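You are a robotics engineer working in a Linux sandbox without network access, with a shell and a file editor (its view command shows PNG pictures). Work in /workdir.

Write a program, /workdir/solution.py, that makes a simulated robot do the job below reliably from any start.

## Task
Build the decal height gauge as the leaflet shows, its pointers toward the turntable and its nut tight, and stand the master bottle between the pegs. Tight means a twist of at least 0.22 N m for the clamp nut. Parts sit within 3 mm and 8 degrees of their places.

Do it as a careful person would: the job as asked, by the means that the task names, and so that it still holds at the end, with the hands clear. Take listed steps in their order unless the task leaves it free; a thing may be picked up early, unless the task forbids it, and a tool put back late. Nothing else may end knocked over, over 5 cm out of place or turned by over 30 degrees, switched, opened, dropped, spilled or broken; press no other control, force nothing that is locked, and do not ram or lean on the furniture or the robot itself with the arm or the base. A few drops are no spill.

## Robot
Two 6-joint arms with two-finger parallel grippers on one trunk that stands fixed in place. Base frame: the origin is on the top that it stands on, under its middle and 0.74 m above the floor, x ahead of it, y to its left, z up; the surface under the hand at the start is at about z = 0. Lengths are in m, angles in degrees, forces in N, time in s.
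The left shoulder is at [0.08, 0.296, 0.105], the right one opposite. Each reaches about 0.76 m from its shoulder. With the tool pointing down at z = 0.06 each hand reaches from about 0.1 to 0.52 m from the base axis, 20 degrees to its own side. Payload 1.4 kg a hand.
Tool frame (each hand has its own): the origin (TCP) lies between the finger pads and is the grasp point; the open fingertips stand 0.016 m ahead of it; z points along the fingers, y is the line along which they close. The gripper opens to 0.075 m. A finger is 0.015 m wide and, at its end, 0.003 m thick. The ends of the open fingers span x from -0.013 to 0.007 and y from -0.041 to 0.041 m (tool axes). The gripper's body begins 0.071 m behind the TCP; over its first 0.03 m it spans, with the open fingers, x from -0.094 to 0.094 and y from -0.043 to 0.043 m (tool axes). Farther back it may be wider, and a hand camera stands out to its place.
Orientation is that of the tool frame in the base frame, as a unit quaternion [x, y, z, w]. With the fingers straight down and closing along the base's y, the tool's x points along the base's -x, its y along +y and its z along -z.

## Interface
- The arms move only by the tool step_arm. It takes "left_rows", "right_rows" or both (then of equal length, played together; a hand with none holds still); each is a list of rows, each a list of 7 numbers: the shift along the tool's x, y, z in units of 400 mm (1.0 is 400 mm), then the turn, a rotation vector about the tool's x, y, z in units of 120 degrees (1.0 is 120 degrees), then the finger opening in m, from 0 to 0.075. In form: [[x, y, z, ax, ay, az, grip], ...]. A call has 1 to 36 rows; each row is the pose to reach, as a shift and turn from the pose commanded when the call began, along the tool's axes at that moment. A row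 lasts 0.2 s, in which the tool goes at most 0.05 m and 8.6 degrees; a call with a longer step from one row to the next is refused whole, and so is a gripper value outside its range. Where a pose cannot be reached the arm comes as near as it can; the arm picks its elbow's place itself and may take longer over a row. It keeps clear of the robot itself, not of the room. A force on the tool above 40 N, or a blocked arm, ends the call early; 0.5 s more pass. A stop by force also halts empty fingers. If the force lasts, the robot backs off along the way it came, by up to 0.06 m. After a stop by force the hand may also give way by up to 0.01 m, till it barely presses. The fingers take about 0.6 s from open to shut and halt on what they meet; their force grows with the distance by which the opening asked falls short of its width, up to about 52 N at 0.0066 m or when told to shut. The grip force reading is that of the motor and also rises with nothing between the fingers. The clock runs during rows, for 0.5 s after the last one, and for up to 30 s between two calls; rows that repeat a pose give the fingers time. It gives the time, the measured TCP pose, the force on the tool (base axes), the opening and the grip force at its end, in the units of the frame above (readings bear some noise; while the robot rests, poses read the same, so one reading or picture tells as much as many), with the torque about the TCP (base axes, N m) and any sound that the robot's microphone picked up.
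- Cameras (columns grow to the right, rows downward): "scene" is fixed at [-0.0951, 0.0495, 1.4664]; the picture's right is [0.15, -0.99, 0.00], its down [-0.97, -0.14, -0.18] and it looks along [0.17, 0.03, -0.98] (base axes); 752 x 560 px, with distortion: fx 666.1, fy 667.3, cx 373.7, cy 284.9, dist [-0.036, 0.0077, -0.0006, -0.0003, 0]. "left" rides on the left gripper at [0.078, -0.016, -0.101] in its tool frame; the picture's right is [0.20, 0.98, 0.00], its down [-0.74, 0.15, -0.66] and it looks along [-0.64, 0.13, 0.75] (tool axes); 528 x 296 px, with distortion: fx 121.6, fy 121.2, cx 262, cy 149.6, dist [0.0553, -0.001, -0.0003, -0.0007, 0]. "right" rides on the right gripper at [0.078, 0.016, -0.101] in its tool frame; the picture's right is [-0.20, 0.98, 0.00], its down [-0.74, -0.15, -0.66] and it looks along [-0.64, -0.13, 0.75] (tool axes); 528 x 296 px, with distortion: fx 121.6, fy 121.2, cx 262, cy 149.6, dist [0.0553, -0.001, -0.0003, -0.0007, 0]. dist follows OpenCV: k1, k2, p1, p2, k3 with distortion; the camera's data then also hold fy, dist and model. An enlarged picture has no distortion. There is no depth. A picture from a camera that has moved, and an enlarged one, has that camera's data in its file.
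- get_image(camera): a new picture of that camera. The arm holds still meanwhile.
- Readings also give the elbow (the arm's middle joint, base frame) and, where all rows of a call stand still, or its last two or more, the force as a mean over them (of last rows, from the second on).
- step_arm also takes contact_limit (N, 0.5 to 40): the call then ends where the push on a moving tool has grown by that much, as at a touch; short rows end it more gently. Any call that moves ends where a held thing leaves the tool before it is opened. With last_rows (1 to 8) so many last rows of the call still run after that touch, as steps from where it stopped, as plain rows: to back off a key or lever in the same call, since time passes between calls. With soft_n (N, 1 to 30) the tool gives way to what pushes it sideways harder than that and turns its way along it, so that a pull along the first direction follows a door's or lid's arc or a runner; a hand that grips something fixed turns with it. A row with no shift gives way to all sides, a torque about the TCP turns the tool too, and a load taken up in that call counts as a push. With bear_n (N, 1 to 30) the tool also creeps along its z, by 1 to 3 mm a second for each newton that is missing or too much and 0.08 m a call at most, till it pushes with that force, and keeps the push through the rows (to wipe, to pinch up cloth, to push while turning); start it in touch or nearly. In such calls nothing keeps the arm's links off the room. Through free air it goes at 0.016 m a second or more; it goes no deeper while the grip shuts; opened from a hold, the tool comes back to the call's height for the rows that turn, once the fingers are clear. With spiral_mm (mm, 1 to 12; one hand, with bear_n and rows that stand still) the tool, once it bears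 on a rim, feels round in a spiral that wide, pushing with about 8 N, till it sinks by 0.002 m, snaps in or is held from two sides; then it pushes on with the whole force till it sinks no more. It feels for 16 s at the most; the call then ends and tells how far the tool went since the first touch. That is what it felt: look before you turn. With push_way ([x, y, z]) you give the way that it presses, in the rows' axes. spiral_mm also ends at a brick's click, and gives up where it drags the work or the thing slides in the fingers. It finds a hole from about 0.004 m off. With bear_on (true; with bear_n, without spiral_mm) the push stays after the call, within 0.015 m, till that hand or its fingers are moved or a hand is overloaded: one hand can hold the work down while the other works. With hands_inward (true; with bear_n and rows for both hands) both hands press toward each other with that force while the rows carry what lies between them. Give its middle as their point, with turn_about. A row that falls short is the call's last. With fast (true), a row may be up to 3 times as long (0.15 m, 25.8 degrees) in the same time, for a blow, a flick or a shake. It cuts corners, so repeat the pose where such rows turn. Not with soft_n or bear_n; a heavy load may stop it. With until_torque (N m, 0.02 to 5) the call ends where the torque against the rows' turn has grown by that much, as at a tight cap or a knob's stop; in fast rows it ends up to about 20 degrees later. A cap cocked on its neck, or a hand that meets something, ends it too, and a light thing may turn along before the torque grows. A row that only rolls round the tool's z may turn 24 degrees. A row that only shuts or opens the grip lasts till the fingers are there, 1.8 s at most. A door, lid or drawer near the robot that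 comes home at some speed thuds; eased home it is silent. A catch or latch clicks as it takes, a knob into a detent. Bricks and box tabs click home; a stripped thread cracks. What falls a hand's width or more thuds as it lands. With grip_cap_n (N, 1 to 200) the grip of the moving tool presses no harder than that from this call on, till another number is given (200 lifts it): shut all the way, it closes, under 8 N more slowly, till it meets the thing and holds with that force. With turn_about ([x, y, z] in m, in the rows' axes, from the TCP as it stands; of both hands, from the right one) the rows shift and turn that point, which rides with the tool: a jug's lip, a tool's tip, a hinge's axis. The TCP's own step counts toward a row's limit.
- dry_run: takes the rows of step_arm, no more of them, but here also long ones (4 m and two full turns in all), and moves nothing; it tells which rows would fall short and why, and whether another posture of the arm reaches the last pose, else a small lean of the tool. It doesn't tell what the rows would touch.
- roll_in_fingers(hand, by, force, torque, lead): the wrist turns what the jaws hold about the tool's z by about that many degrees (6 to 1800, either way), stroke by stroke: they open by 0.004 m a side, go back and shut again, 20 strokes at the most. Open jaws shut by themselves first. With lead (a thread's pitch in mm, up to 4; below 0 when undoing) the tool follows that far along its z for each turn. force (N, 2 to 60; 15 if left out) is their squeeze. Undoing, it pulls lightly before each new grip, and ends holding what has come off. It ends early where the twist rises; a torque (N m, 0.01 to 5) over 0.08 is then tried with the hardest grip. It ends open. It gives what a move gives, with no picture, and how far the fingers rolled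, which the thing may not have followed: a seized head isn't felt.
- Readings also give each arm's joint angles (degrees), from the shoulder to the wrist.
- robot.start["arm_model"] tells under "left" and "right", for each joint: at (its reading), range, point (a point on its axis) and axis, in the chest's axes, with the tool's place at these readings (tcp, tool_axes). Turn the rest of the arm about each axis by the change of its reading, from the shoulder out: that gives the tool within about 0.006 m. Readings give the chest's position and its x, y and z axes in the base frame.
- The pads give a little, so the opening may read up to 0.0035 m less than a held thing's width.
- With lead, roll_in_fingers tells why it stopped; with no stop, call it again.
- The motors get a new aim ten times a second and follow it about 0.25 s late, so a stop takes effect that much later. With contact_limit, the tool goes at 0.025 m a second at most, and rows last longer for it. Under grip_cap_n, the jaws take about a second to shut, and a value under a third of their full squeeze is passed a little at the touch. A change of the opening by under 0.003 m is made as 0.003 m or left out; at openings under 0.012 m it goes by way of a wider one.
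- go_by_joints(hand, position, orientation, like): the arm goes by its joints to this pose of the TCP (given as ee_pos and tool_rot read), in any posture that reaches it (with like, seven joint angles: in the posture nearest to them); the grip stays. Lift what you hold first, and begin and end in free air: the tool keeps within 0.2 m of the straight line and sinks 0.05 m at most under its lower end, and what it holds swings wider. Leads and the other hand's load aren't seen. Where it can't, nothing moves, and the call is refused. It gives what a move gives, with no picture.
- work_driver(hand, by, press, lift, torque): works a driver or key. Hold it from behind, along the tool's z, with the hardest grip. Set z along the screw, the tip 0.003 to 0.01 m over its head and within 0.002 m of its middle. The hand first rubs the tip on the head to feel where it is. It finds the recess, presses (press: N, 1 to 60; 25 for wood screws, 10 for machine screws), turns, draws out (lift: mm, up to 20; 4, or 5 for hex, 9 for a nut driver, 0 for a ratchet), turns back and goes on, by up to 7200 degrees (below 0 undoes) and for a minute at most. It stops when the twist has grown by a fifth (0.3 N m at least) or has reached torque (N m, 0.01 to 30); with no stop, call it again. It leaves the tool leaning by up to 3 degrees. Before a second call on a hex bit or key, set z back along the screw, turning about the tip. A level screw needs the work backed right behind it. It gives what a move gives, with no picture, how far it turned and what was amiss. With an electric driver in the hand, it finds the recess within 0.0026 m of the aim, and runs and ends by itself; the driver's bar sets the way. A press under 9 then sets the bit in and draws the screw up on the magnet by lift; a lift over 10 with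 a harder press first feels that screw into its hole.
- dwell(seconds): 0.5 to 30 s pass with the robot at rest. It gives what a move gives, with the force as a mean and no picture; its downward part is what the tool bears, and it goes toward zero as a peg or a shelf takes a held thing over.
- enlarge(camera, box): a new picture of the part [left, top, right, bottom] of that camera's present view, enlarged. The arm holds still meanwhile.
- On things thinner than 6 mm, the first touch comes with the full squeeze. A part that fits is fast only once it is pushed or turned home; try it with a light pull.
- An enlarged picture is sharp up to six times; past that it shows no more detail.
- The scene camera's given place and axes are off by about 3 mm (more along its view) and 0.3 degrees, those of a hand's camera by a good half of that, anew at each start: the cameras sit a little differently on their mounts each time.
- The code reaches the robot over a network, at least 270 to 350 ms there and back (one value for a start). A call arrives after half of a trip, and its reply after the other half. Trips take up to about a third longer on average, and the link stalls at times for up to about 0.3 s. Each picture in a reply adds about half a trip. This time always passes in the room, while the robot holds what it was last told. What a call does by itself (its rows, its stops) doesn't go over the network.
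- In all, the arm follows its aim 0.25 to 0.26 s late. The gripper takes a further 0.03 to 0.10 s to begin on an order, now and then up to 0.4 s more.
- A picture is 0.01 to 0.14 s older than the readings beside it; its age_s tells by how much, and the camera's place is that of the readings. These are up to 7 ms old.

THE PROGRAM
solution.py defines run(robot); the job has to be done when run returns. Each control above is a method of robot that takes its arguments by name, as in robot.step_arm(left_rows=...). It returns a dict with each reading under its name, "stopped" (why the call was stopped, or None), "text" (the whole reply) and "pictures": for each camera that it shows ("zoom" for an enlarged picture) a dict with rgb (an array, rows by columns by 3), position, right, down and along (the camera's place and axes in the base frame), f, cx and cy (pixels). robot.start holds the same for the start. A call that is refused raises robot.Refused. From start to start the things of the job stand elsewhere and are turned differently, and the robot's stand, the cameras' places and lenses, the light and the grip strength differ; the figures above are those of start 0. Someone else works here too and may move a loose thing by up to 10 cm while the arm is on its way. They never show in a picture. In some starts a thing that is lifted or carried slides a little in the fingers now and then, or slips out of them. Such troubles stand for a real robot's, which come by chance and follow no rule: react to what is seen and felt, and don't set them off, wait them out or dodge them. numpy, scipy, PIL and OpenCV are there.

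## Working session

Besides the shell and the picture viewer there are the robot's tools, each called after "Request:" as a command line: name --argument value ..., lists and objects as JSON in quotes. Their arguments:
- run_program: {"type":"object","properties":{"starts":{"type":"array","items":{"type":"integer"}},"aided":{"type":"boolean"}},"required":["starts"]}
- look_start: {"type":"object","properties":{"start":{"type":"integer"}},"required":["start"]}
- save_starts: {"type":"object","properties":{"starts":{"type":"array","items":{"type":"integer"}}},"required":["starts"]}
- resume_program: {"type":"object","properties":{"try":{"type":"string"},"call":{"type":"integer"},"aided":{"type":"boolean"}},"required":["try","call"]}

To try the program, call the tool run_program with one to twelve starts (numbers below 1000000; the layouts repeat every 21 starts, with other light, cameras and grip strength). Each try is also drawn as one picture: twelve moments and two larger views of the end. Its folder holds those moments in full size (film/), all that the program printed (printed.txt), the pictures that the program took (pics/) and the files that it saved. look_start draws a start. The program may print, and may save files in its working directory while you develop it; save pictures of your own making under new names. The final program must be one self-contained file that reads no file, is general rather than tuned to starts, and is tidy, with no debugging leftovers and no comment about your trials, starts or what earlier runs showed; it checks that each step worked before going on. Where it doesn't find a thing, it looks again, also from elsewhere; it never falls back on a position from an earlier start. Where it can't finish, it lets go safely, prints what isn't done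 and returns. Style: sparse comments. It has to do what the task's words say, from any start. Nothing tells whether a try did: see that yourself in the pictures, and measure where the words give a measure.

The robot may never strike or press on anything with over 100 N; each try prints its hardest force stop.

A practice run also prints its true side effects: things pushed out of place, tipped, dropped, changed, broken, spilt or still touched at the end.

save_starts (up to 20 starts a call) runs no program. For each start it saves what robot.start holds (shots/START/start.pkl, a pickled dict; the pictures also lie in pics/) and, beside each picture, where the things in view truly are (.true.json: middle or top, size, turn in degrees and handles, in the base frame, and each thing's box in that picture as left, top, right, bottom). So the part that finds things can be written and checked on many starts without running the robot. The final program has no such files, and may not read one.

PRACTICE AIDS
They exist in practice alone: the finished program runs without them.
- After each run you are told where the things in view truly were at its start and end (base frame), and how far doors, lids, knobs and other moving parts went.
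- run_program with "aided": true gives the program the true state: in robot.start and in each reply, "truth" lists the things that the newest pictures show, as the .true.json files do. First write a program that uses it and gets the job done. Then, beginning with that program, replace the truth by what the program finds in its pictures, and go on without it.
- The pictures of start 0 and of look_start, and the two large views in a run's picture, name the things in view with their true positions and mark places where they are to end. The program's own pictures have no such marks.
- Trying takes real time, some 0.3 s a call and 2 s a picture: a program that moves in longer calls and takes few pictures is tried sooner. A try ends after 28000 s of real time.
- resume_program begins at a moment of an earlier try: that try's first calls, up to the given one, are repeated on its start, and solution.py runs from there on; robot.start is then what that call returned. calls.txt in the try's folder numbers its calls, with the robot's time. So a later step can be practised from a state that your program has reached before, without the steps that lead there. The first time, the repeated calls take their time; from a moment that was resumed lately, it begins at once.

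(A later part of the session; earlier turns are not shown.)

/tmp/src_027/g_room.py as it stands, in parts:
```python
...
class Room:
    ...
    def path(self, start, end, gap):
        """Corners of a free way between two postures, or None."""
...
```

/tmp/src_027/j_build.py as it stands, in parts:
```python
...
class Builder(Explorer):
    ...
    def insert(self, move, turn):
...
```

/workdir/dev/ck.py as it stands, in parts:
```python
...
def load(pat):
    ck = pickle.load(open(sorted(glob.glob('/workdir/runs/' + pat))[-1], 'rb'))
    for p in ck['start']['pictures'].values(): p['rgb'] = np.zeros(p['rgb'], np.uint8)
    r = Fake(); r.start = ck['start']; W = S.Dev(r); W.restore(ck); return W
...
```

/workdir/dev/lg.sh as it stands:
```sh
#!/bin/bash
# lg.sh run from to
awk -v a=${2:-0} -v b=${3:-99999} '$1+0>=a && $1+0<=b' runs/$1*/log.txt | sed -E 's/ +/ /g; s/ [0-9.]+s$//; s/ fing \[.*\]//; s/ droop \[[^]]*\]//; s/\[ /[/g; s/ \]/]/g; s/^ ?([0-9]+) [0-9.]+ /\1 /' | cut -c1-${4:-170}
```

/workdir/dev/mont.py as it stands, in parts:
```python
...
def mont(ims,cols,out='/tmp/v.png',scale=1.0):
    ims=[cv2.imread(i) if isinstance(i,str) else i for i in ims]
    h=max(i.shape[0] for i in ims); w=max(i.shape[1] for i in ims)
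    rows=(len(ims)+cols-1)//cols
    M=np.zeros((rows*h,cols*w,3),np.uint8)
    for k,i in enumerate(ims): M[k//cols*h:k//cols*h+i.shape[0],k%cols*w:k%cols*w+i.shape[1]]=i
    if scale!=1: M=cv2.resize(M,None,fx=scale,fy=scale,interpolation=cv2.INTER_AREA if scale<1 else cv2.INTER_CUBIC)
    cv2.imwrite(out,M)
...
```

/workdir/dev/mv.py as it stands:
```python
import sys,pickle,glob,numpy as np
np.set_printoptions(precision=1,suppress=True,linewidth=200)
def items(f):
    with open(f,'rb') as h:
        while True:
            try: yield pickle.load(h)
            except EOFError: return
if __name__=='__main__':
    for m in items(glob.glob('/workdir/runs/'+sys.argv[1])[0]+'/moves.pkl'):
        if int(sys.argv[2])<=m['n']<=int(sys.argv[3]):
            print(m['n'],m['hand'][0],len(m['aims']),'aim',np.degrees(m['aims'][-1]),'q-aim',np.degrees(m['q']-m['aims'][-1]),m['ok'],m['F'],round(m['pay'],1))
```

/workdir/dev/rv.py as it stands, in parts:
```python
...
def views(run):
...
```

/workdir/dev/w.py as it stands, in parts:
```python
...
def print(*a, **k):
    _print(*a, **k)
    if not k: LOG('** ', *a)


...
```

```bash
cd /workdir; cat dev/mont.py dev/rv.py dev/ck.py; ls runs/027_start11/ runs/027_start11/pics | head -20; python - <<'E'
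import cv2,numpy as np
ims=[cv2.imread(f'/workdir/runs/027_start11/ov/{n:04d}.jpg') for n in (40,69)]
ims=[cv2.resize(i,None,fx=0.5,fy=0.5,interpolation=cv2.INTER_AREA) for i in ims]
cv2.imwrite('/tmp/v.png',np.hstack(ims)); print(ims[0].shape)
E
```

```text
import sys,cv2,numpy as np
def mont(ims,cols,out='/tmp/v.png',scale=1.0):
    ims=[cv2.imread(i) if isinstance(i,str) else i for i in ims]
    h=max(i.shape[0] for i in ims); w=max(i.shape[1] for i in ims)
    rows=(len(ims)+cols-1)//cols
    M=np.zeros((rows*h,cols*w,3),np.uint8)
    for k,i in enumerate(ims): M[k//cols*h:k//cols*h+i.shape[0],k%cols*w:k%cols*w+i.shape[1]]=i
    if scale!=1: M=cv2.resize(M,None,fx=scale,fy=scale,interpolation=cv2.INTER_AREA if scale<1 else cv2.INTER_CUBIC)
    cv2.imwrite(out,M)
if __name__=='__main__':
    mont(sys.argv[3:],int(sys.argv[1]),scale=float(sys.argv[2]))
from t import *
def views(run):
    d=glob.glob(f'/workdir/runs/{run}')[0]; pics=sorted(glob.glob(d+'/pics/*_zoom.png')); out={}
    with open(d+'/views.pkl','rb') as f:
        while True:
            try: e=pickle.load(f)
            except EOFError: break
            out[e['n']]=e
    off=len(pics)-max(e['k'] for e in out.values()) if min(out)>30 else 0
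    for e in out.values(): e['png']=pics[e['k']-1+off]
    return out
def view_of(e): return View(None,cv2.imread(e['png'])[...,::-1].copy(),e['f'],e['centre'])
def draw(e,shapes,s=2,box=None):
    v=view_of(e); im=cv2.resize(np.ascontiguousarray(v.rgb[...,::-1]),None,fx=s,fy=s,interpolation=cv2.INTER_CUBIC); im=(255*(im/255.)**0.7).astype(np.uint8)
    for sh,T in shapes:
        T=inv(e['eye'])@T; o=Outline(v,sh,T)
        for p in v.pixels(apply(T,o.P)): cv2.circle(im,tuple(np.round(((p+0.5)*s-0.5)*16).astype(int).tolist()),10,(0,255,255),-1,cv2.LINE_AA,4)
    if box: im=im[box[1]*s:box[3]*s,box[0]*s:box[2]*s]
    return im
def fing(e):
    T,g=e['arms'][e['cam']=='right']; return [(FINGERS[s],T@shift(y=s*g/2)) for s in (1,-1)]
import sys, os, glob, pickle, importlib.util
import numpy as np
spec = importlib.util.spec_from_file_location('sol', '/workdir/solution.py'); S = importlib.util.module_from_spec(spec); spec.loader.exec_module(S)
globals().update({k: v for k, v in vars(S).items() if not k.startswith('__') and k != 'print'})
class Fake:
    class Refused(Exception): pass
def load(pat):
    ck = pickle.load(open(sorted(glob.glob('/workdir/runs/' + pat))[-1], 'rb'))
    for p in ck['start']['pictures'].values(): p['rgb'] = np.zeros(p['rgb'], np.uint8)
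    r = Fake(); r.start = ck['start']; W = S.Dev(r); W.restore(ck); return W
def nearest(W, arm, n=6):
    b = arm.balls(arm.frames); out = []
    for t in W.known():
        if t is arm.load: continue
        g = clearance(b, t.pose, t.kind.solids) - arm.radii
        for i in np.argsort(g)[:3]: out.append((round(g[i] * 1000, 1), t.name, int(arm.ball_links[i]), (arm.ball_places[i] * 1000).round().tolist(), arm.radii[i]))
    return sorted(out)[:n]
runs/027_start11/:
calls.txt
ck_0087_end.pkl
film
film.png
log.txt
moves.pkl
ov
pics
printed.txt
solution.py
views.pkl

runs/027_start11/pics:
000_left.json
000_left.png
000_right.json
000_right.png
000_scene.json
000_scene.png
(740, 994, 3)
```

View /tmp/v.png

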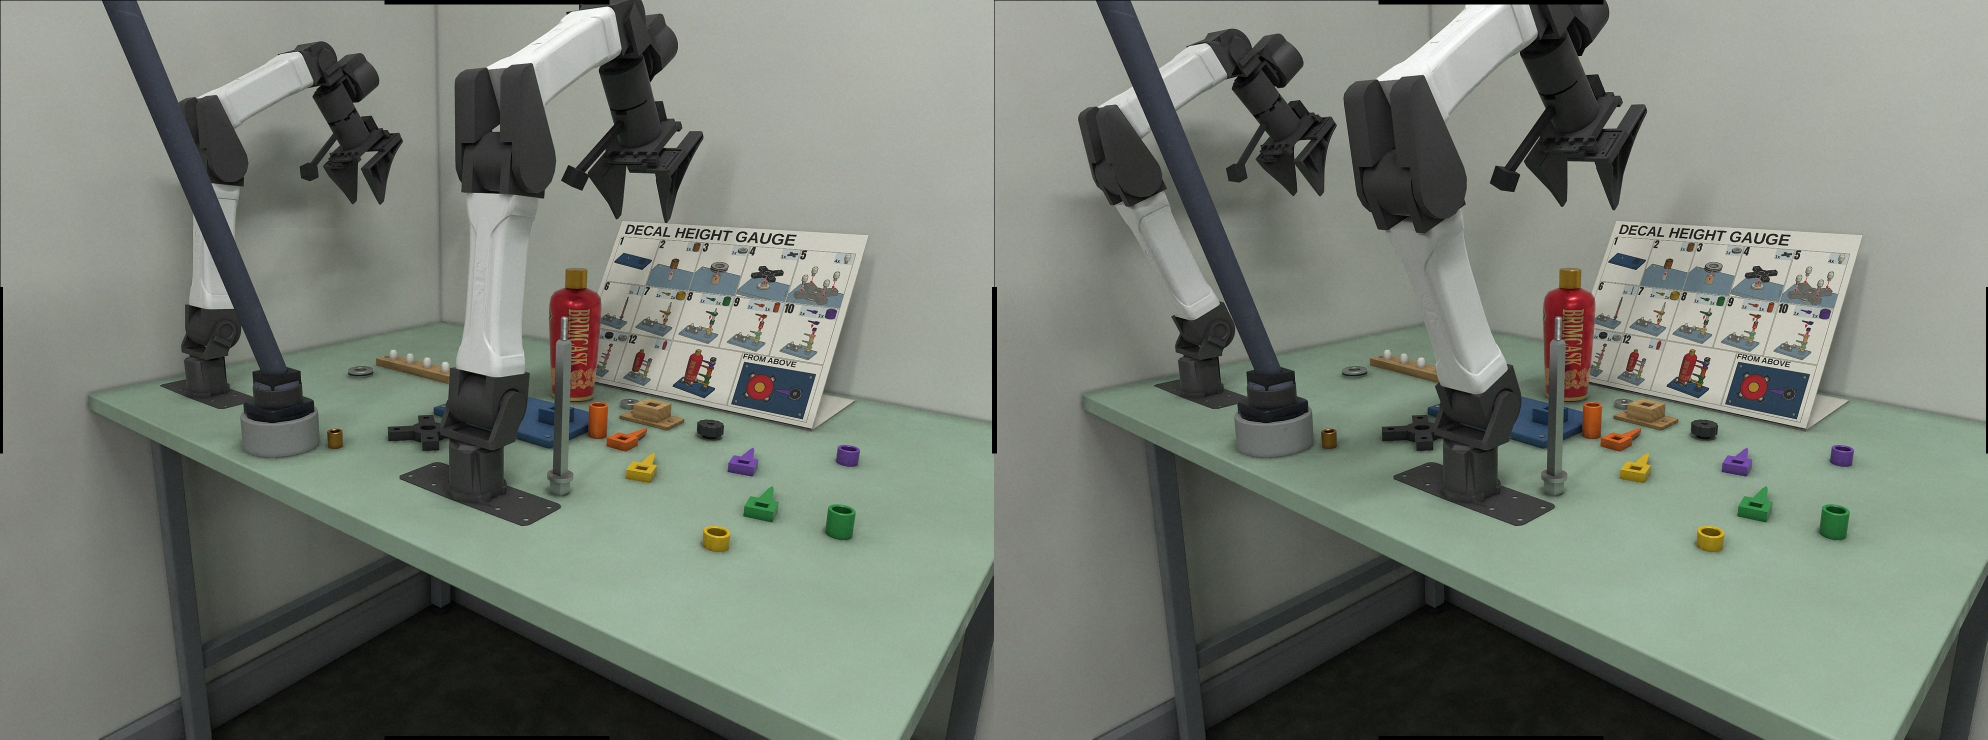

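```bash
cd /workdir; python dev/mont.py 2 0.5 runs/027_start11/ov/00{27,58,87,78}.jpg; for f in shots/*/pics/000_scene.json; do python -c "
import json,sys;d=json.load(open('$f'));print('$f'.split('/')[1],[round(x,2) for x in d['position']],end='; ')"; done
```

```text
0 [-0.1, 0.05, 1.47]; 1 [-0.28, 0.19, 1.4]; 10 [-0.1, 0.46, 1.41]; 11 [-0.55, -0.86, 0.37]; 12 [0.0, 0.14, 1.13]; 13 [-0.09, 0.05, 1.45]; 14 [0.01, 0.38, 1.21]; 16 [-0.09, -0.28, 1.45]; 18 [-0.22, -0.46, 1.41]; 19 [-0.21, -0.74, 0.71]; 2 [0.24, 0.55, 1.46]; 20 [0.16, 0.29, 1.12]; 21 [0.03, 0.15, 1.14]; 22 [-0.39, -1.38, 0.48]; 3 [0.22, 0.34, 1.1]; 31 [0.05, 0.42, 1.46]; 36 [0.03, 0.26, 1.11]; 38 [0.06, 0.14, 1.18]; 4 [0.14, 0.46, 1.48]; 5 [0.31, -0.25, 1.08]; 6 [0.03, 0.51, 1.47]; 7 [0.05, -0.2, 1.11]; 8 [-0.19, -0.41, 0.97]; 9 [-0.03, 0.1, 1.13]; 
```

View /tmp/v.png

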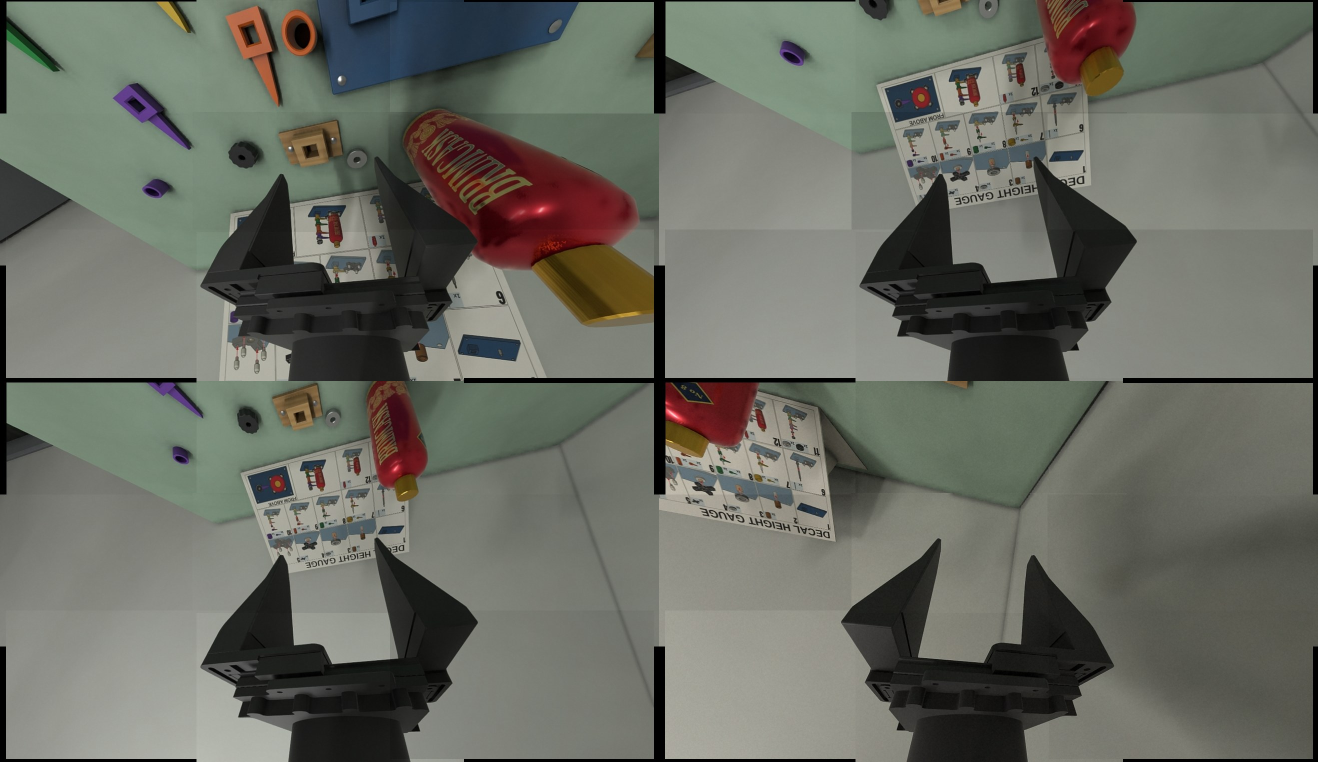

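```bash
cd /workdir; python dev/mont.py 1 1 runs/027_start18/ov/0051.jpg; grep -E "^ +(51|71|42) " runs/027_start18/log.txt | head -4
```

```text
  42   28.5     see left z2.7   0.0s
  51   28.5     see right z2.7 plate 0.23/0.5; leaflet 0.32/0.8; holder 0.35/1.0; yellow spacer 0.03/1.0; yellow pointer 0.15/1.0; green spacer 0.37/0.9; orange spacer 0.17/1.0; purple pointer 0.40/1.0; washer 0.00/0.7  0.2s
  51   28.5     found orange pointer [ 273.9 -241.     0. ] up 1.0
  51   28.5     found purple spacer [ 155.4 -300.3   -0. ] up 1.0
```

View /tmp/v.png

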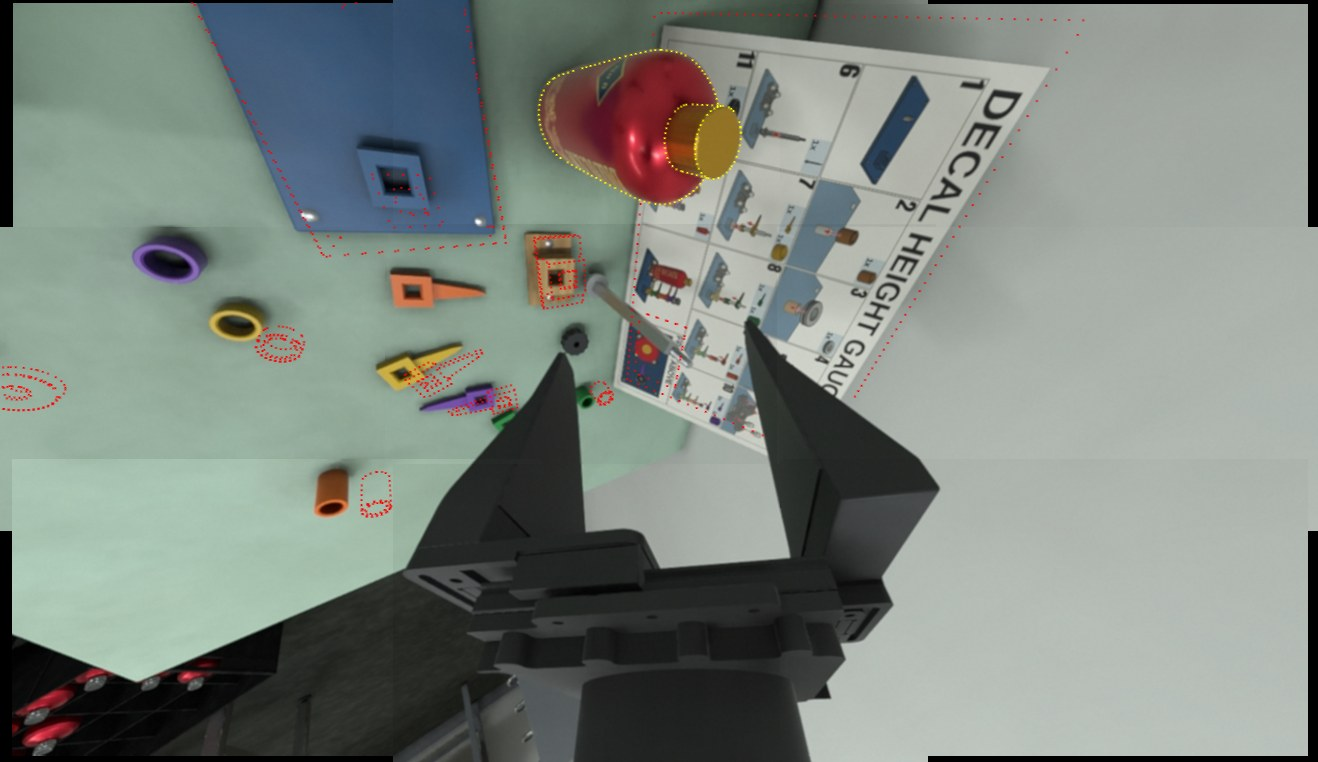

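```bash
cd /workdir; dev/lg.sh 027_start2 0 9999 | grep -n "==\|\*\*\|!!\| pick\| pull" | cut -c1-150 | head -24; echo; dev/lg.sh 027_start2 100 165 150 | grep -v "see scene"
```

```text
29:33 == bush
35:37 pick bush left grip 0 tilt 28 slant 0 cost 0.3 short 0 
49:47 pick bush left grip 0 tilt 20 slant 0 cost 0.2 short 0 
63:56 pick bush left grip 0 tilt 20 slant 0 cost 0.2 short 0 
75:64 pick bush left grip 0 tilt 20 slant 0 cost 0.2 short 0 
87:72 pick bush left grip 0 tilt 20 slant 0 cost 0.2 short 0 
109:95 == bearing
114:98 pick bearing left grip 0 tilt 10 slant 0 cost 0.0 short 0 
141:136 == cross
146:139 pick bottle left grip 0 tilt 57 slant 0 cost 1.4 short 0 relay
166:159 pull cross left cost 11.7 [-97.9 20.5 -0.]
186:186 pick cross left grip 0 tilt 42 slant 0 cost 1.7 short 0 
195:197 ** the fingers did not close on the cross
200:201 pick cross left grip 0 tilt 47 slant 0 cost 3.9 short 0 
209:211 ** the fingers did not close on the cross
214:215 pick cross left grip 0 tilt 35 slant 0 cost 4.8 short 0 
215:215 ** no free way for the left arm
220:218 pick cross left grip 0 tilt 42 slant 0 cost 6.0 short 0 
229:228 ** the fingers did not close on the cross
234:232 pick cross left grip 1 tilt 47 slant 0 cost 6.8 short 0 
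254:253 == peg 1
259:256 pick peg 1 left grip 0 tilt 51 slant 0 cost 1.2 short 0 
280:278 == peg 2
285:281 pick peg 2 left grip 0 tilt 45 slant 0 cost 0.9 short 0 

100 see left z1.9 bearing 0.41/1.0 e=[-1.1 0.3 0.2]t0
101 see left z4.5 bearing 0.55/1.0 e=[-1.4 0.1 0.3]t0
102 glide err [-1.5 -1. -0.9] 0.5 pay 0.0 F [0.2, 0.2, -0.4]
103 see left z4.9 bearing 0.74/1.0 e=[-1.6 0.1 0.3]t0
104 glide err [1.2 0.3 0.3] 0.1 pay 0.0 F [0.6, 0.0, -0.1]
105 held gap 42.9 off [1.4 -0. 0.2] [0. 0.2 -0.]
106 glide err [-0.8 -0.6 -3.2] 0.5 pay 0.2 F [-1.9, 0.5, -1.3]
107 travel left [-18.1 16.8 5.3 54.1 1.9 -2.9]
108 see left z1.7 plate 0.80/0.4; bearing 0.70/1.0 e=[-3.1 -0.3 0.7]t0
109 glide err [0.3 1.6 -0.8] 0.3 pay 0.2 F [0.6, -0.8, -0.5]
110 see left z4.7 plate 0.87/0.1; bearing 0.76/1.0 e=[-2.4 -0.3 0.9]t0
111 glide err [-0. 0.2 0.1] 0.1 pay 0.2 F [2.6, 0.1, -0.9]
112 see left z4.7 plate 0.90/0.1; bearing 0.76/1.0 e=[-3.2 -0.3 0.9]t0
117 sink to 16.0: from [-0.2 0.4 26.2] [-0.1 0. 0.1] got [2. -0. 23.3] [0.4 -0.9 -0.4] False F [0.8, -0.4, 2.2]
119 see left z1.6 plate 0.78/0.4; bearing 0.70/1.0 e=[-2.7 0.1 1.8]t1
120 glide err [0.3 -0.8 1.5] 0.4 pay 0.2 F [-1.3, 0.4, -0.8]
121 see left z4.7 plate 0.88/0.1; bearing 0.78/1.0 e=[-2.9 -0.5 1.3]t1
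126 sink to 16.0: from [0.6 -0.4 27.7] [-0.1 -0.3 -0.1] got [2.1 1.1 23.4] [0.7 -1.1 -0.3] False F [-3.0, 0.8, 0.1]
128 see left z1.6 plate 0.78/0.4; bearing 0.71/1.0 e=[-2.4 0.1 1.5]t1
129 glide err [-0.7 0.9 -1.4] 0.2 pay 0.2 F [0.2, 0.5, -1.8]
130 see left z4.7 plate 0.88/0.1; bearing 0.77/1.0 e=[-2.8 -0.5 1.3]t0
131 sink to 16.0: from [-0.7 -0. 24.6] [-0.1 0. 0.1] got [0.7 0.3 16.7] [-0. 0. 0.1] True F [0.6, -0.8, -0.5]
132 sink to -1.5: from [0.7 0.3 16.7] [-0. 0. 0.1] got [0.2 -0.7 1.5] [0.2 -0.3 -0.] True F [-0.3, 0.7, 1.0]
134 see left z3.9 plate 0.87/0.1; bearing 0.68/0.8 e=[-2.2 -0.4 0.6]t0
136 see left z4.5 plate 0.84/0.1; bearing 0.69/0.9 e=[-2.1 -0.4 0.6]t0
136 == cross
139 planned in
139 pick bottle left grip 0 tilt 57 slant 0 cost 1.4 short 0 relay
140 travel left [-11.6 23.1 -23.7 30.1 -1.7 2.8]
141 see left z1.6 bottle 0.86/0.4
142 see left z2.6 bottle 0.82/0.3
143 glide err [-0.1 -0.2 -0.1] 0.1 pay 0.0 F [-2.3, 0.7, -2.4]
144 see left z3.2 bottle 0.74/0.3
145 glide err [0.7 -0.1 4.6] 0.6 pay 0.0 F [-1.0, 0.3, -0.5]
146 glide err [0.7 0.4 0.2] 0.1 pay 0.0 F [-1.8, 0.7, -1.1]
147 held gap 33.7 off [0.6 -0. -0.3] [-0. 0. -0.]
148 glide err [0.8 -0.4 -3.8] 0.6 pay 4.3 F [0.8, -0.1, -4.7]
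149 travel left [37.6 4.5 -0.5 24.9 -4.5 5.2]
150 see left z1.3 bottle 0.88/0.5
151 glide err [-1.3 1.7 1.3] 0.3 pay 4.3 F [0.2, -0.8, -4.8]
152 see left z1.3 bottle 0.88/0.5
153 sink to -1.5: from [0.6 2.2 5.3] [0. -0. 0.2] got [-1.6 -0.3 -1.1] [0. 0.1 -0.1] True F [-0.1, -0.3, -5.1]
155 see left z1.3 bottle 0.95/0.3
159 planned in
159 pull cross left cost 11.7 [-97.9 20.5 -0.]
160 travel left [-12.8 57.2 -29.5 2.1 -10.5 97.6]
161 see left z1.9 cross 0.77/1.0 e=[-1.4 0.5 -0.1]y0.2t0
162 see left z3.2 cross 0.67/1.0 e=[-1.5 0.5 -0.1]y0.2t0
163 glide err [4.4 1.1 12.7] 1.3 pay 0.0 F [0.8, -0.2, 0.0]
164 see left z4.4 cross 0.60/0.8 e=[-1.4 0.5 -0.1]y0.3t0
165 glide err [-1.5 -1. 3.5] 0.2 pay 0.0 F [-2.9, 0.0, 0.9]
```

```bash
cd /workdir; dev/lg.sh 027_start2 33 48 150; dev/lg.sh 027_start2 166 197 150 | grep -v "see scene"; echo; dev/lg.sh 027_start8 0 9999 | grep "==\|\*\*\|!!\| pick\| pull" | cut -c1-190 | head -30;  python dev/mont.py 3 1 runs/027_start2/ov/00{39,40,48}.jpg runs/027_start2/ov/01{88,89,91}.jpg
```

```text
33 see scene z2.6 plate 0.76/1.0
33 found column [286.2 -181.5 -0.] up 1.0
33 == bush
34 see scene z2.9 plate 0.76/1.0
35 see scene z2.9
36 see scene z2.7 plate 0.79/0.5
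36 planned in
37 travel right [-8.6 -13.9 -33.8 61.7 0.4 1.3]
37 pick bush left grip 0 tilt 28 slant 0 cost 0.3 short 0 
39 travel left [-20. 31. -7.5 38.9 3.2 -3.]
40 see left z1.9 plate 0.94/0.1; rack 0.36/1.0; bush 0.82/1.0 e=[2.9 -0.2 0.1]t0; peg 2 0.07/0.7; peg 3 0.03/0.7; peg 4 0.22/0.7
41 see left z5.5 bush 0.74/1.0 e=[1.5 0.5 0.6]t0
42 see scene z3.8 plate 0.87/0.2
42 found peg 2 [664.7 339.6 3.] up 1.0
43 see scene z3.8
43 found peg 3 [632.9 307.8 3.] up 1.0
44 see scene z3.9 plate 0.83/0.3
44 found peg 4 [601.2 275.9 3.] up 1.0
45 see scene z2.9 plate 0.69/0.5
46 see scene z2.9
47 see scene z2.7 plate 0.69/0.4
47 planned in
47 pick bush left grip 0 tilt 20 slant 0 cost 0.2 short 0 
48 travel left [-19.5 35.7 -18.9 48.7 -2.9 10.2]
166 see left z4.4 cross 0.55/0.8 e=[-0.5 0.4 -0.1]y0.3t0
167 glide err [3.3 0. 4.1] 1.3 pay 0.0 F [-1.1, 0.1, -0.1]
168 glide err [3.2 -1.7 5.5] 1.2 pay 0.0 F [1.1, -0.9, 0.1]
171 see left z1.3
175 travel left [91.6 17.9 -11.3 65.8 -5.7 -96.]
176 travel right [-5. -14.8 1. 67.9 0. 18.]
185 found cross [672.1 171.7 -0.] up 1.0
185 planned in
186 travel right [-6.3 -23.8 18.5 75.3 -0.1 1.6]
186 pick cross left grip 0 tilt 42 slant 0 cost 1.7 short 0 
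188 travel left [-10.5 51. -36.7 29.1 -7.8 10.3]
189 see left z1.7 cross 0.69/1.0 e=[-1.7 -0.4 -0.]y0.3t0
190 see left z2.8 cross 0.60/1.0 e=[-1.6 -0.4 -0.1]y0.3t0
191 glide err [0.1 0.6 -1.1] 0.1 pay 0.0 F [1.8, -1.0, -0.4]
192 see left z3.2 cross 0.63/0.9 e=[-1.5 -0.5 -0.1]y0.4t0
193 glide err [1.5 0.3 1.5] 0.2 pay 0.0 F [0.8, 0.0, 0.2]
194 glide err [1. 1.7 4.5] 0.5 pay 0.0 F [-5.4, 1.0, -1.3]
195 glide err [-0.5 1.3 -0.4] 0.2 pay 0.0 F [-3.0, 0.9, -0.9]
197 ** the fingers did not close on the cross

140 == bush
144 pick bush left grip 0 tilt 12 slant 0 cost 1.3 short 0 
163 == bearing
166 pick bearing left grip 0 tilt 24 slant 0 cost 1.5 short 0 
185 == cross
188 pick cross left grip 0 tilt 0 slant 0 cost 3.5 short 0 
198 ** the fingers did not close on the cross
202 pick cross left grip 0 tilt 0 slant 0 cost 4.0 short 0 
212 ** the fingers did not close on the cross
216 pick cross left grip 0 tilt 0 slant 0 cost 4.0 short 0 
224 pick cross left grip 0 tilt 0 slant 0 cost 3.6 short 0 
232 ** the fingers did not close on the cross
236 pick cross left grip 0 tilt 0 slant 0 cost 5.0 short 0 
245 ** the fingers did not close on the cross
249 pick cross left grip 0 tilt 0 slant 0 cost 6.1 short 0 
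259 !! step_arm None ["left hand out of reach, approached as far as the arm can: row 1 (row 1: the arm can't take that pose from this posture; short by 0.0 m and 3.0 degr
259 ** the fingers did not close on the cross
263 pick cross left grip 0 tilt 0 slant 0 cost 5.7 short 0 
272 pick cross left grip 0 tilt 0 slant 0 cost 6.2 short 0 
279 pick cross left grip 0 tilt 0 slant 0 cost 6.2 short 0 
287 ** the fingers did not close on the cross
291 pick cross left grip 0 tilt 35 slant 0 cost 4.1 short 0 relay
314 pick cross right grip 0 tilt 42 slant 0 cost 1.1 short 0 
323 pick cross right grip 0 tilt 42 slant 0 cost 1.4 short 0 
343 == peg 1
347 pick peg 1 left grip 0 tilt 43 slant 0 cost 7.4 short 0 
366 == peg 2
369 pick peg 2 left grip 0 tilt 12 slant 0 cost 3.0 short 0 
388 ** the peg 2 is not on its seat
392 pick peg 2 right grip 0 tilt 35 slant 0 cost 1.2 short 0 [ WARN:0@0.006] global loadsave.cpp:275 findDecoder imread_('runs/027_start2/ov/0039.jpg'): can't open/read file: check file path/integrity
[ WARN:0@0.007] global loadsave.cpp:275 findDecoder imread_('runs/027_start2/ov/0048.jpg'): can't open/read file: check file path/integrity
[ WARN:0@0.007] global loadsave.cpp:275 findDecoder imread_('runs/027_start2/ov/0188.jpg'): can't open/read file: check file path/integrity
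[ WARN:0@0.008] global loadsave.cpp:275 findDecoder imread_('runs/027_start2/ov/0191.jpg'): can't open/read file: check file path/integrity
Traceback (most recent call last):
  File "/workdir/dev/mont.py", line 11, in <module>
    mont(sys.argv[3:],int(sys.argv[1]),scale=float(sys.argv[2]))
    ~~~~^^^^^^^^^^^^^^^^^^^^^^^^^^^^^^^^^^^^^^^^^^^^^^^^^^^^^^^^
  File "/workdir/dev/mont.py", line 4, in mont
    h=max(i.shape[0] for i in ims); w=max(i.shape[1] for i in ims)
  File "/workdir/dev/mont.py", line 4, in <genexpr>
    h=max(i.shape[0] for i in ims); w=max(i.shape[1] for i in ims)
          ^^^^^^^
AttributeError: 'NoneType' object has no attribute 'shape'
```

View /tmp/v.png

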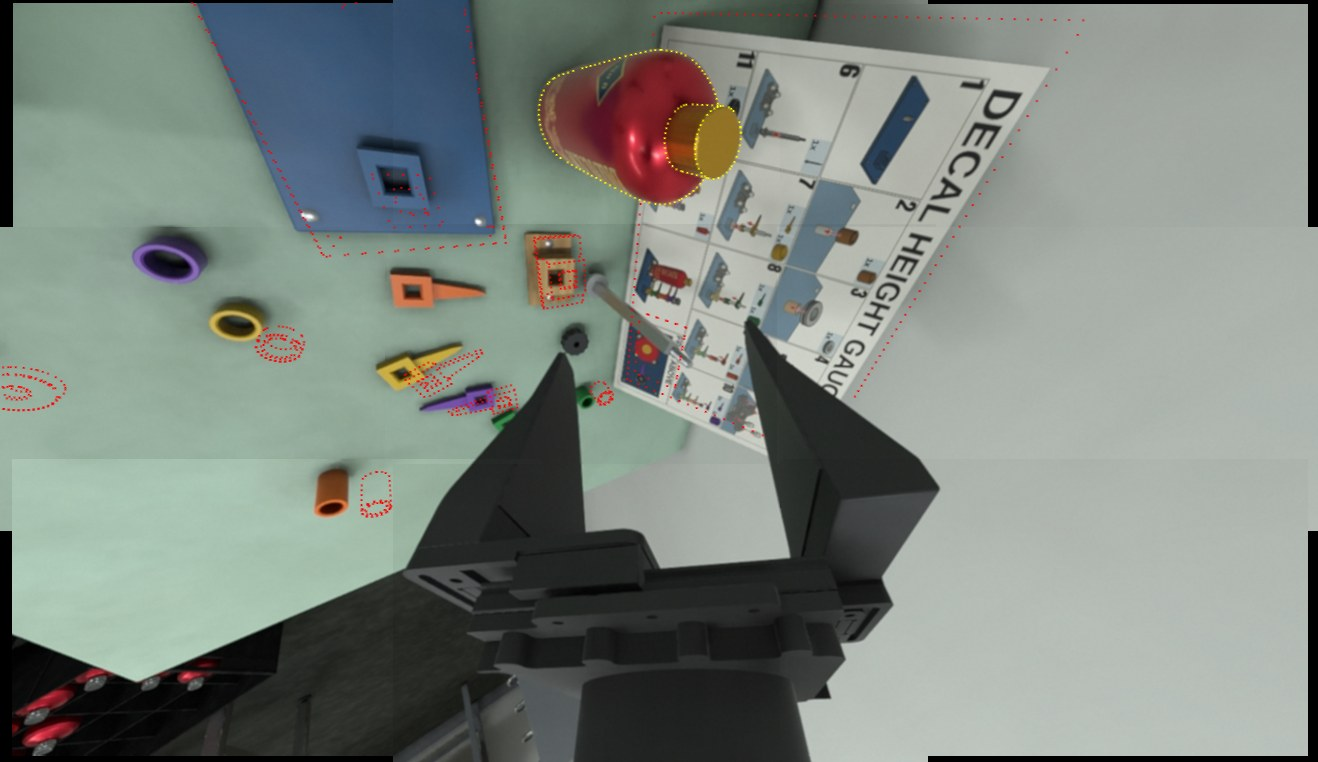

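```bash
cd /workdir; for r in runs/02[457]*; do awk -v r=$r '/== cross/{c=1} /== peg 1/{c=0} c&&/held gap/{print r, $0}' $r/log.txt; done | cut -c1-120; sed -n '194,199p' runs/027_start2/calls.txt | cut -c1-300;  python dev/mont.py 3 1 runs/027_start2/ov/00{40,49}.jpg runs/027_start2/ov/01{92,66}.jpg runs/027_start8/ov/0{194,208}.jpg; ls runs/027_start8/ov | sed -n '28,45p' | tr '\n' ' '
```

```text
runs/025_start0   83  143.0   held gap 48.4 off [ 0.4 -0.   1. ] [-0.   0.1 -0. ]
runs/025_start7  106  168.0   held gap 48.1 off [ 0.6 -0.   1.2] [0.  0.1 0. ]
runs/027_start10  218  426.4   held gap 46.9 off [3.4 0.  1.9] [ 0.   0.6 -0. ]
runs/027_start2  147  259.1   held gap 33.7 off [ 0.6 -0.  -0.3] [-0.  0. -0.]
runs/027_start2  240  446.8   held gap 21.5 off [-0.1  0.   1. ] [0. 0. 0.]
runs/027_start3   98  186.0   held gap 21.1 off [-0.2 -0.   0.4] [-0.   0.1 -0. ]
runs/027_start5   90  176.5   held gap 49.6 off [ 0.3 -0.   0.2] [ 0.  0. -0.]
runs/027_start6  157  330.1   held gap 21.3 off [-1.7  0.  -0.6] [ 0.  -0.2  0. ]
runs/027_start8  300  465.5   held gap 49.5 off [-1.4 -0.  -0.2] [ 0.  -0.2  0. ]
runs/027_start8  330  525.7   held gap 49.5 off [ 0.6 -0.   0.7] [-0.   0.2  0. ]
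194 365.5 s step_arm
195 368.8 s step_arm
196 370.2 s step_arm
197 371.5 s step_arm
198 373.1 s step_arm
199 373.5 s enlarge
0168.jpg 0169.jpg 0171.jpg 0177.jpg 0179.jpg 0183.jpg 0185.jpg 0186.jpg 0187.jpg 0188.jpg 0191.jpg 0192.jpg 0194.jpg 0200.jpg 0201.jpg 0202.jpg 0204.jpg 0205.jpg [ WARN:0@0.009] global loadsave.cpp:275 findDecoder imread_('runs/027_start8/ov/0208.jpg'): can't open/read file: check file path/integrity
Traceback (most recent call last):
  File "/workdir/dev/mont.py", line 11, in <module>
    mont(sys.argv[3:],int(sys.argv[1]),scale=float(sys.argv[2]))
    ~~~~^^^^^^^^^^^^^^^^^^^^^^^^^^^^^^^^^^^^^^^^^^^^^^^^^^^^^^^^
  File "/workdir/dev/mont.py", line 4, in mont
    h=max(i.shape[0] for i in ims); w=max(i.shape[1] for i in ims)
  File "/workdir/dev/mont.py", line 4, in <genexpr>
    h=max(i.shape[0] for i in ims); w=max(i.shape[1] for i in ims)
          ^^^^^^^
AttributeError: 'NoneType' object has no attribute 'shape'
```

```bash
cd /workdir; python dev/mont.py 3 1.2 runs/027_start2/ov/00{40,49}.jpg runs/027_start2/ov/01{92,66}.jpg runs/027_start8/ov/0{194,205}.jpg
```

```text
(no output)
```

View /tmp/v.png

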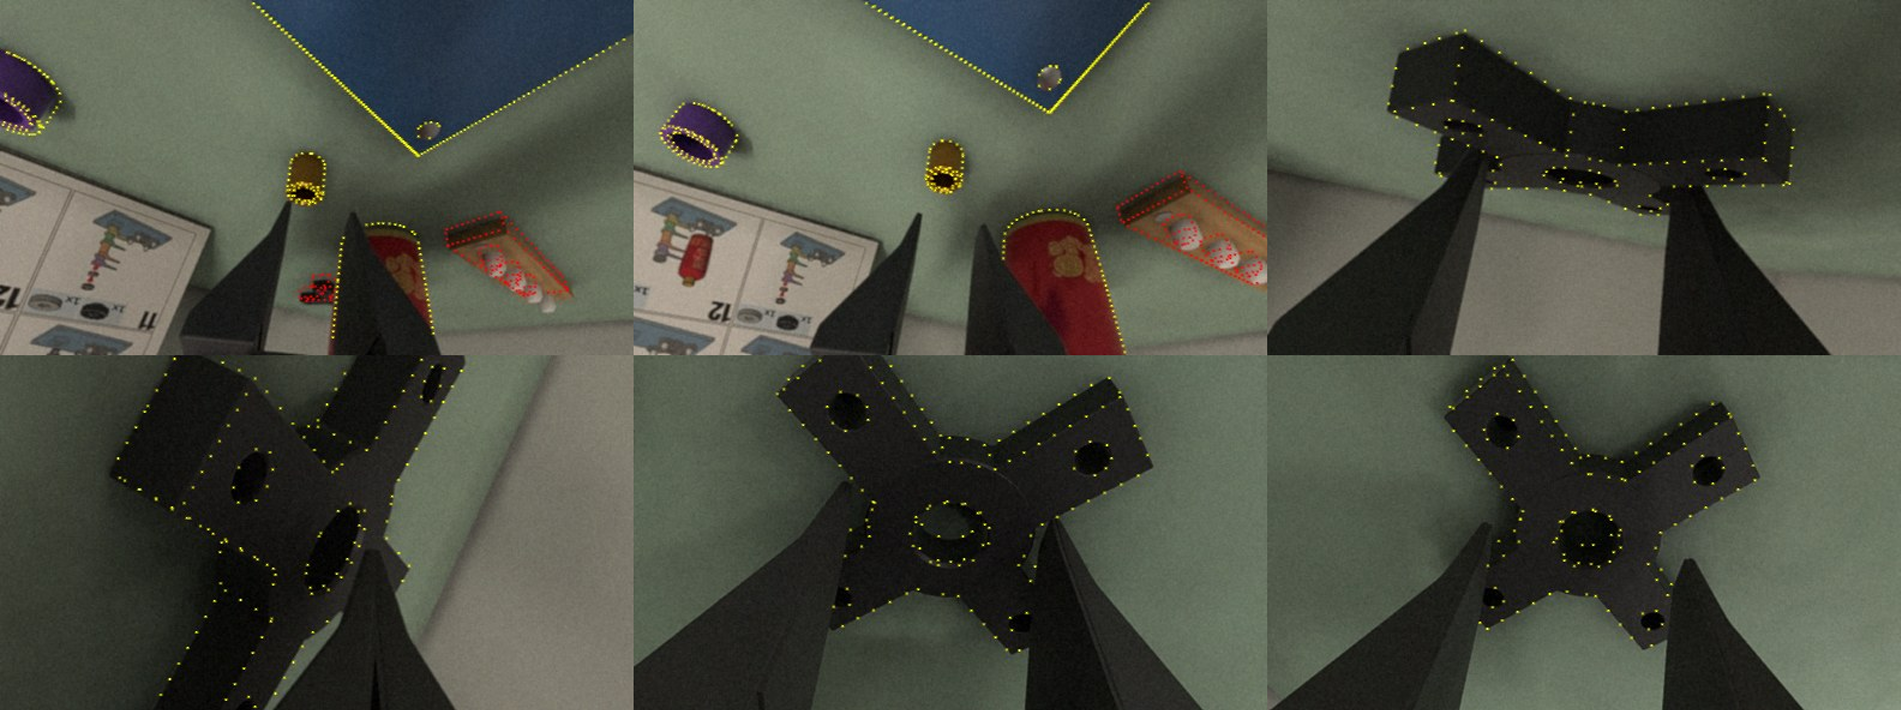

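```bash
cd /workdir; dev/lg.sh 027_start3 0 400 | grep "==\|\*\*\|!!\| pick\| pull\|found peg" | cut -c1-150 | head -40; dev/lg.sh 027_start3 108 135 200 | grep -v "see scene z2.[789]"
```

```text
9 found peg 1 [634.3 305.8 3.] up 1.0
9 found peg 2 [602.3 274.2 3.] up 1.0
9 found peg 3 [698.5 369. 3.] up 1.0
9 found peg 4 [666.4 337.4 3.] up 1.0
33 == bush
37 pick bush left grip 0 tilt 42 slant 0 cost 0.8 short 0 
60 == bearing
63 pick bearing left grip 0 tilt 20 slant 0 cost 0.1 short 0 
87 == cross
90 pick cross left grip 1 tilt 42 slant 0 cost 5.9 short 0 
113 == peg 1
116 pick peg 1 left grip 0 tilt 35 slant 0 cost 0.7 short 0 
139 == peg 2
142 pick peg 2 left grip 0 tilt 35 slant 0 cost 0.5 short 0 
161 == peg 3
164 pick peg 3 left grip 0 tilt 47 slant 0 cost 1.4 short 0 
187 == peg 4
203 found peg 4 [265. -174.7 -0.] up 1.0
204 pick peg 4 left grip 0 tilt 28 slant 0 cost 0.4 short 0 
108 sink to 5.0: from [0.8 -0.6 15.3] [0.1 0.1 0.3] got [-0.5 0.7 4.4] [0.1 -0. -0.] True F [-0.1, 0.7, -0.7]
109 sink to -1.5: from [-0.5 0.7 4.4] [0.1 -0. -0.] got [-0.1 -0.6 0.9] [-0.4 0.2 -0.] True F [-0.6, 0.8, -1.3]
111 see left z3.1 plate 0.46/0.3; cross 0.74/0.8 e=[-1.3 -1.3 -0.]y0.0t0
113 see left z3.1 plate 0.43/0.3; cross 0.66/1.0 e=[-1.1 -1.4 -0.]y-0.0t0
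113 == peg 1
114 see scene z2.5 plate 0.82/0.4
115 see scene z2.3 plate 0.87/0.5
116 see scene z2.3 plate 0.89/0.4
116 planned in
116 pick peg 1 left grip 0 tilt 35 slant 0 cost 0.7 short 0 
117 travel left [0.4 42.2 -27.3 35.3 1.2 -1.7]
118 see left z1.7 peg 1 0.83/0.8 e=[-0.1 -1.9 -0.]t0
119 see left z4.8 peg 1 0.84/0.8 e=[-0.1 -1.9 -0.]t0
120 glide err [1.1 -0.7 0.8] 0.3 pay 0.0 F [-0.1, -0.4, 0.3]
121 see left z6.0 peg 1 0.71/0.7 e=[-0.1 -1.8 -0.]t0
122 glide err [2.5 -1.2 0.3] 0.4 pay 0.0 F [0.1, 0.8, -0.5]
123 glide err [1.4 -0.9 1.1] 0.4 pay 0.0 F [-4.8, -0.3, 0.0]
124 glide err [-0.4 -1.1 -1.2] 0.2 pay 0.0 F [0.8, -0.8, -0.4]
125 held gap 12.2 off [-0.8 0. -0.7] [0. -0. 0.]
126 glide err [2.3 1.4 5.] 0.8 pay 0.1 F [2.9, -0.1, 1.1]
127 travel left [-9.8 -8.3 33.7 27.7 -1.4 2.1]
128 see left z1.6 plate 0.59/0.2; cross 0.69/1.0 e=[-0.8 -1.5 -0.1]y-0.1t0; peg 1 0.56/0.8 e=[-1.7 -1.3 0.4]t1
129 glide err [-0.8 1.6 -1.6] 0.3 pay 0.1 F [-0.7, 1.0, -1.3]
130 see left z6.0 plate 0.78/0.0; cross 0.60/0.5 e=[-0.8 -1.5 -0.1]y-0.1t0; peg 1 0.72/0.7 e=[-0.5 -1.4 0.9]t1
131 glide err [-0.8 0.8 -1.5] 0.2 pay 0.1 F [0.3, -0.7, -1.9]
132 see left z6.0 plate 0.78/0.0; cross 0.61/0.5 e=[-0.8 -1.4 -0.1]y-0.2t0; peg 1 0.75/0.7 e=[-1.5 -0.4 0.5]t1
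133 sink to 5.0: from [-0.9 -0.2 13.4] [0.1 0. 0.] got [-1.4 -0.1 4.6] [0. 0.1 0.] True F [-1.6, -0.4, 0.3]
134 sink to -1.5: from [-1.4 -0.1 4.6] [0. 0.1 0.] got [-0. -0.4 0.] [0.1 -0.4 -0.2] True F [-0.3, -0.2, 0.0]
135 see left z2.6 plate 0.62/0.2; cross 0.70/0.9 e=[-0.6 -1.5 -0.1]y-0.2t0
```

```bash
cd /workdir; dev/lg.sh 027_start3 185 300 220 | head -50; python - <<'E'
import sys; sys.path.insert(0,'/workdir/dev')
from t import *
from mv import items
last=None
for v in items('/workdir/runs/027_start3/views.pkl'):
    p=[(t['centre'],t['tilt'],t['yaw']) for t in v['truth'] or () if t['name']=='centring peg' and t['centre'][0]>0.5 and abs(t['centre'][0]-0.66)<0.02]
    if p and p!=last: print(v['n'],p); last=p
E
```

```text
185 see left z4.8 plate 0.97/0.0; peg 3 0.85/0.7 e=[-0.9 -2.2 0.]t0
187 see left z4.9 plate 0.90/0.0; peg 3 0.76/0.7 e=[-1. -2.2 0.1]t0
187 == peg 4
188 see scene z2.5 plate 0.80/0.3; peg 4 0.07/0.9
189 see scene z2.3 plate 0.77/0.4
190 see scene z2.3 plate 0.84/0.4
191 see scene z3.4
192 see left z2.1 plate 0.90/0.0
193 travel left [67.6 11.6 -31.8 26.6 16.8 46.8]
194 travel right [-0.3 -17.4 -11.5 42.4 -0.1 36.3]
203 see scene z2.6 plate 0.77/1.0
203 found peg 4 [265. -174.7 -0.] up 1.0
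203 planned in
204 travel right [-0.4 -20.3 -20.4 21. -0.3 1.]
204 pick peg 4 left grip 0 tilt 28 slant 0 cost 0.4 short 0 
206 travel left [-67.9 37.1 -21. 42.5 4.1 -8.3]
207 see left z1.8 peg 4 0.10/0.8 e=[-137.4 -326.6 -26.]t0
208 see left z5.0 peg 4 0.12/0.8 e=[-137.3 -326.6 -26.]t0
209 see scene z3.3
210 see left z1.3
211 see scene z2.3 plate 0.80/0.8
212 see scene z2.3 plate 0.88/0.6
214 travel left [80.2 13.4 -36.6 20. -18.2 39.6]
215 travel right [-1.8 -8.5 -21.1 17.8 7. 61.7]
224 see scene z2.6 plate 0.76/1.0
233 see left z2.7
242 see right z2.7
243 travel left [-28.2 -16.7 11.4 63.3 -13.7 -96.3]
244 travel right [23.9 11.7 10.6 78.2 26.4 86.3]
253 see scene z2.6 plate 0.71/0.5
262 see left z2.7 plate 0.85/0.7
271 see right z2.7 plate 0.67/0.2
272 travel left [-54.9 -8.4 1.9 58. -30. -79.5]
273 travel right [1.7 -5. 1.3 63.1 25. 93.7]
282 see scene z2.6 plate 0.80/1.0
291 see left z2.7 plate 0.78/0.5
300 see right z2.7 plate 0.57/0.4; leaflet 0.38/0.6
9 [([0.663, 0.338, 0.017], 0, -135.0)]
176 [([0.66, 0.323, 0.021], 90, 161.0)]
```

```bash
cd /workdir; dev/lg.sh 027_start3 161 178 220 | grep -v "see scene"; python - <<'E'
import cv2,numpy as np,sys
sys.path.insert(0,'/workdir/dev')
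from mont import mont
r='/workdir/runs/027_start3/ov/'
ims=[cv2.imread(r+f'{n:04d}.jpg') for n in (166,167,169,191,207)]
a=cv2.imread(r+'0203.jpg'); ims.append(cv2.resize(a,None,fx=0.38,fy=0.38,interpolation=cv2.INTER_AREA))
mont(ims,3,scale=0.85)
E
```

```text
161 see left z5.1 plate 0.53/0.1; peg 2 0.90/0.8 e=[-1.5 -1.1 0.7]t0
161 == peg 3
164 planned in
164 pick peg 3 left grip 0 tilt 47 slant 0 cost 1.4 short 0 
165 travel left [7. 49.7 -34.2 23.5 -3.8 3.]
166 see left z1.6 peg 3 0.77/0.7 e=[0.5 -1.9 0.]t0
167 see left z4.6 peg 3 0.77/0.7 e=[0.5 -2. 0.]t0
168 glide err [-0.9 -1.9 -2.6] 0.4 pay 0.0 F [1.4, 0.3, -0.3]
169 see left z6.0 peg 3 0.80/0.7 e=[0.5 -1.9 0.1]t0
170 glide err [0.2 -1.5 3.9] 0.4 pay 0.0 F [-1.4, -0.5, -0.3]
171 glide err [0.3 -2. 0.1] 0.1 pay 0.0 F [-3.5, -0.4, -0.9]
172 glide err [-1.7 -0.4 -1.2] 0.2 pay 0.0 F [3.8, -0.8, 0.1]
173 held gap 12.2 off [-2.4 0. 0.7] [0. -0.2 0.]
174 glide err [0.9 0.3 -0.4] 0.2 pay 0.2 F [2.0, 0.6, 0.2]
175 travel left [-22.2 -9.3 41.2 9.9 -4.4 3.]
176 see left z1.5 plate 0.72/0.2; cross 0.69/0.9 e=[-1.4 -1.8 -0.]y-0.0t0; peg 3 0.71/0.8 e=[-0.5 -1.8 -0.2]t1
177 glide err [1.5 1.1 1.9] 0.2 pay 0.2 F [0.6, 0.9, -0.5]
178 see left z5.8 plate 0.93/0.0; cross 0.65/0.3 e=[-1.4 -1.8 -0.]y-0.0t0; peg 3 0.67/0.6 e=[-1.1 -2.4 -0.1]t0
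```

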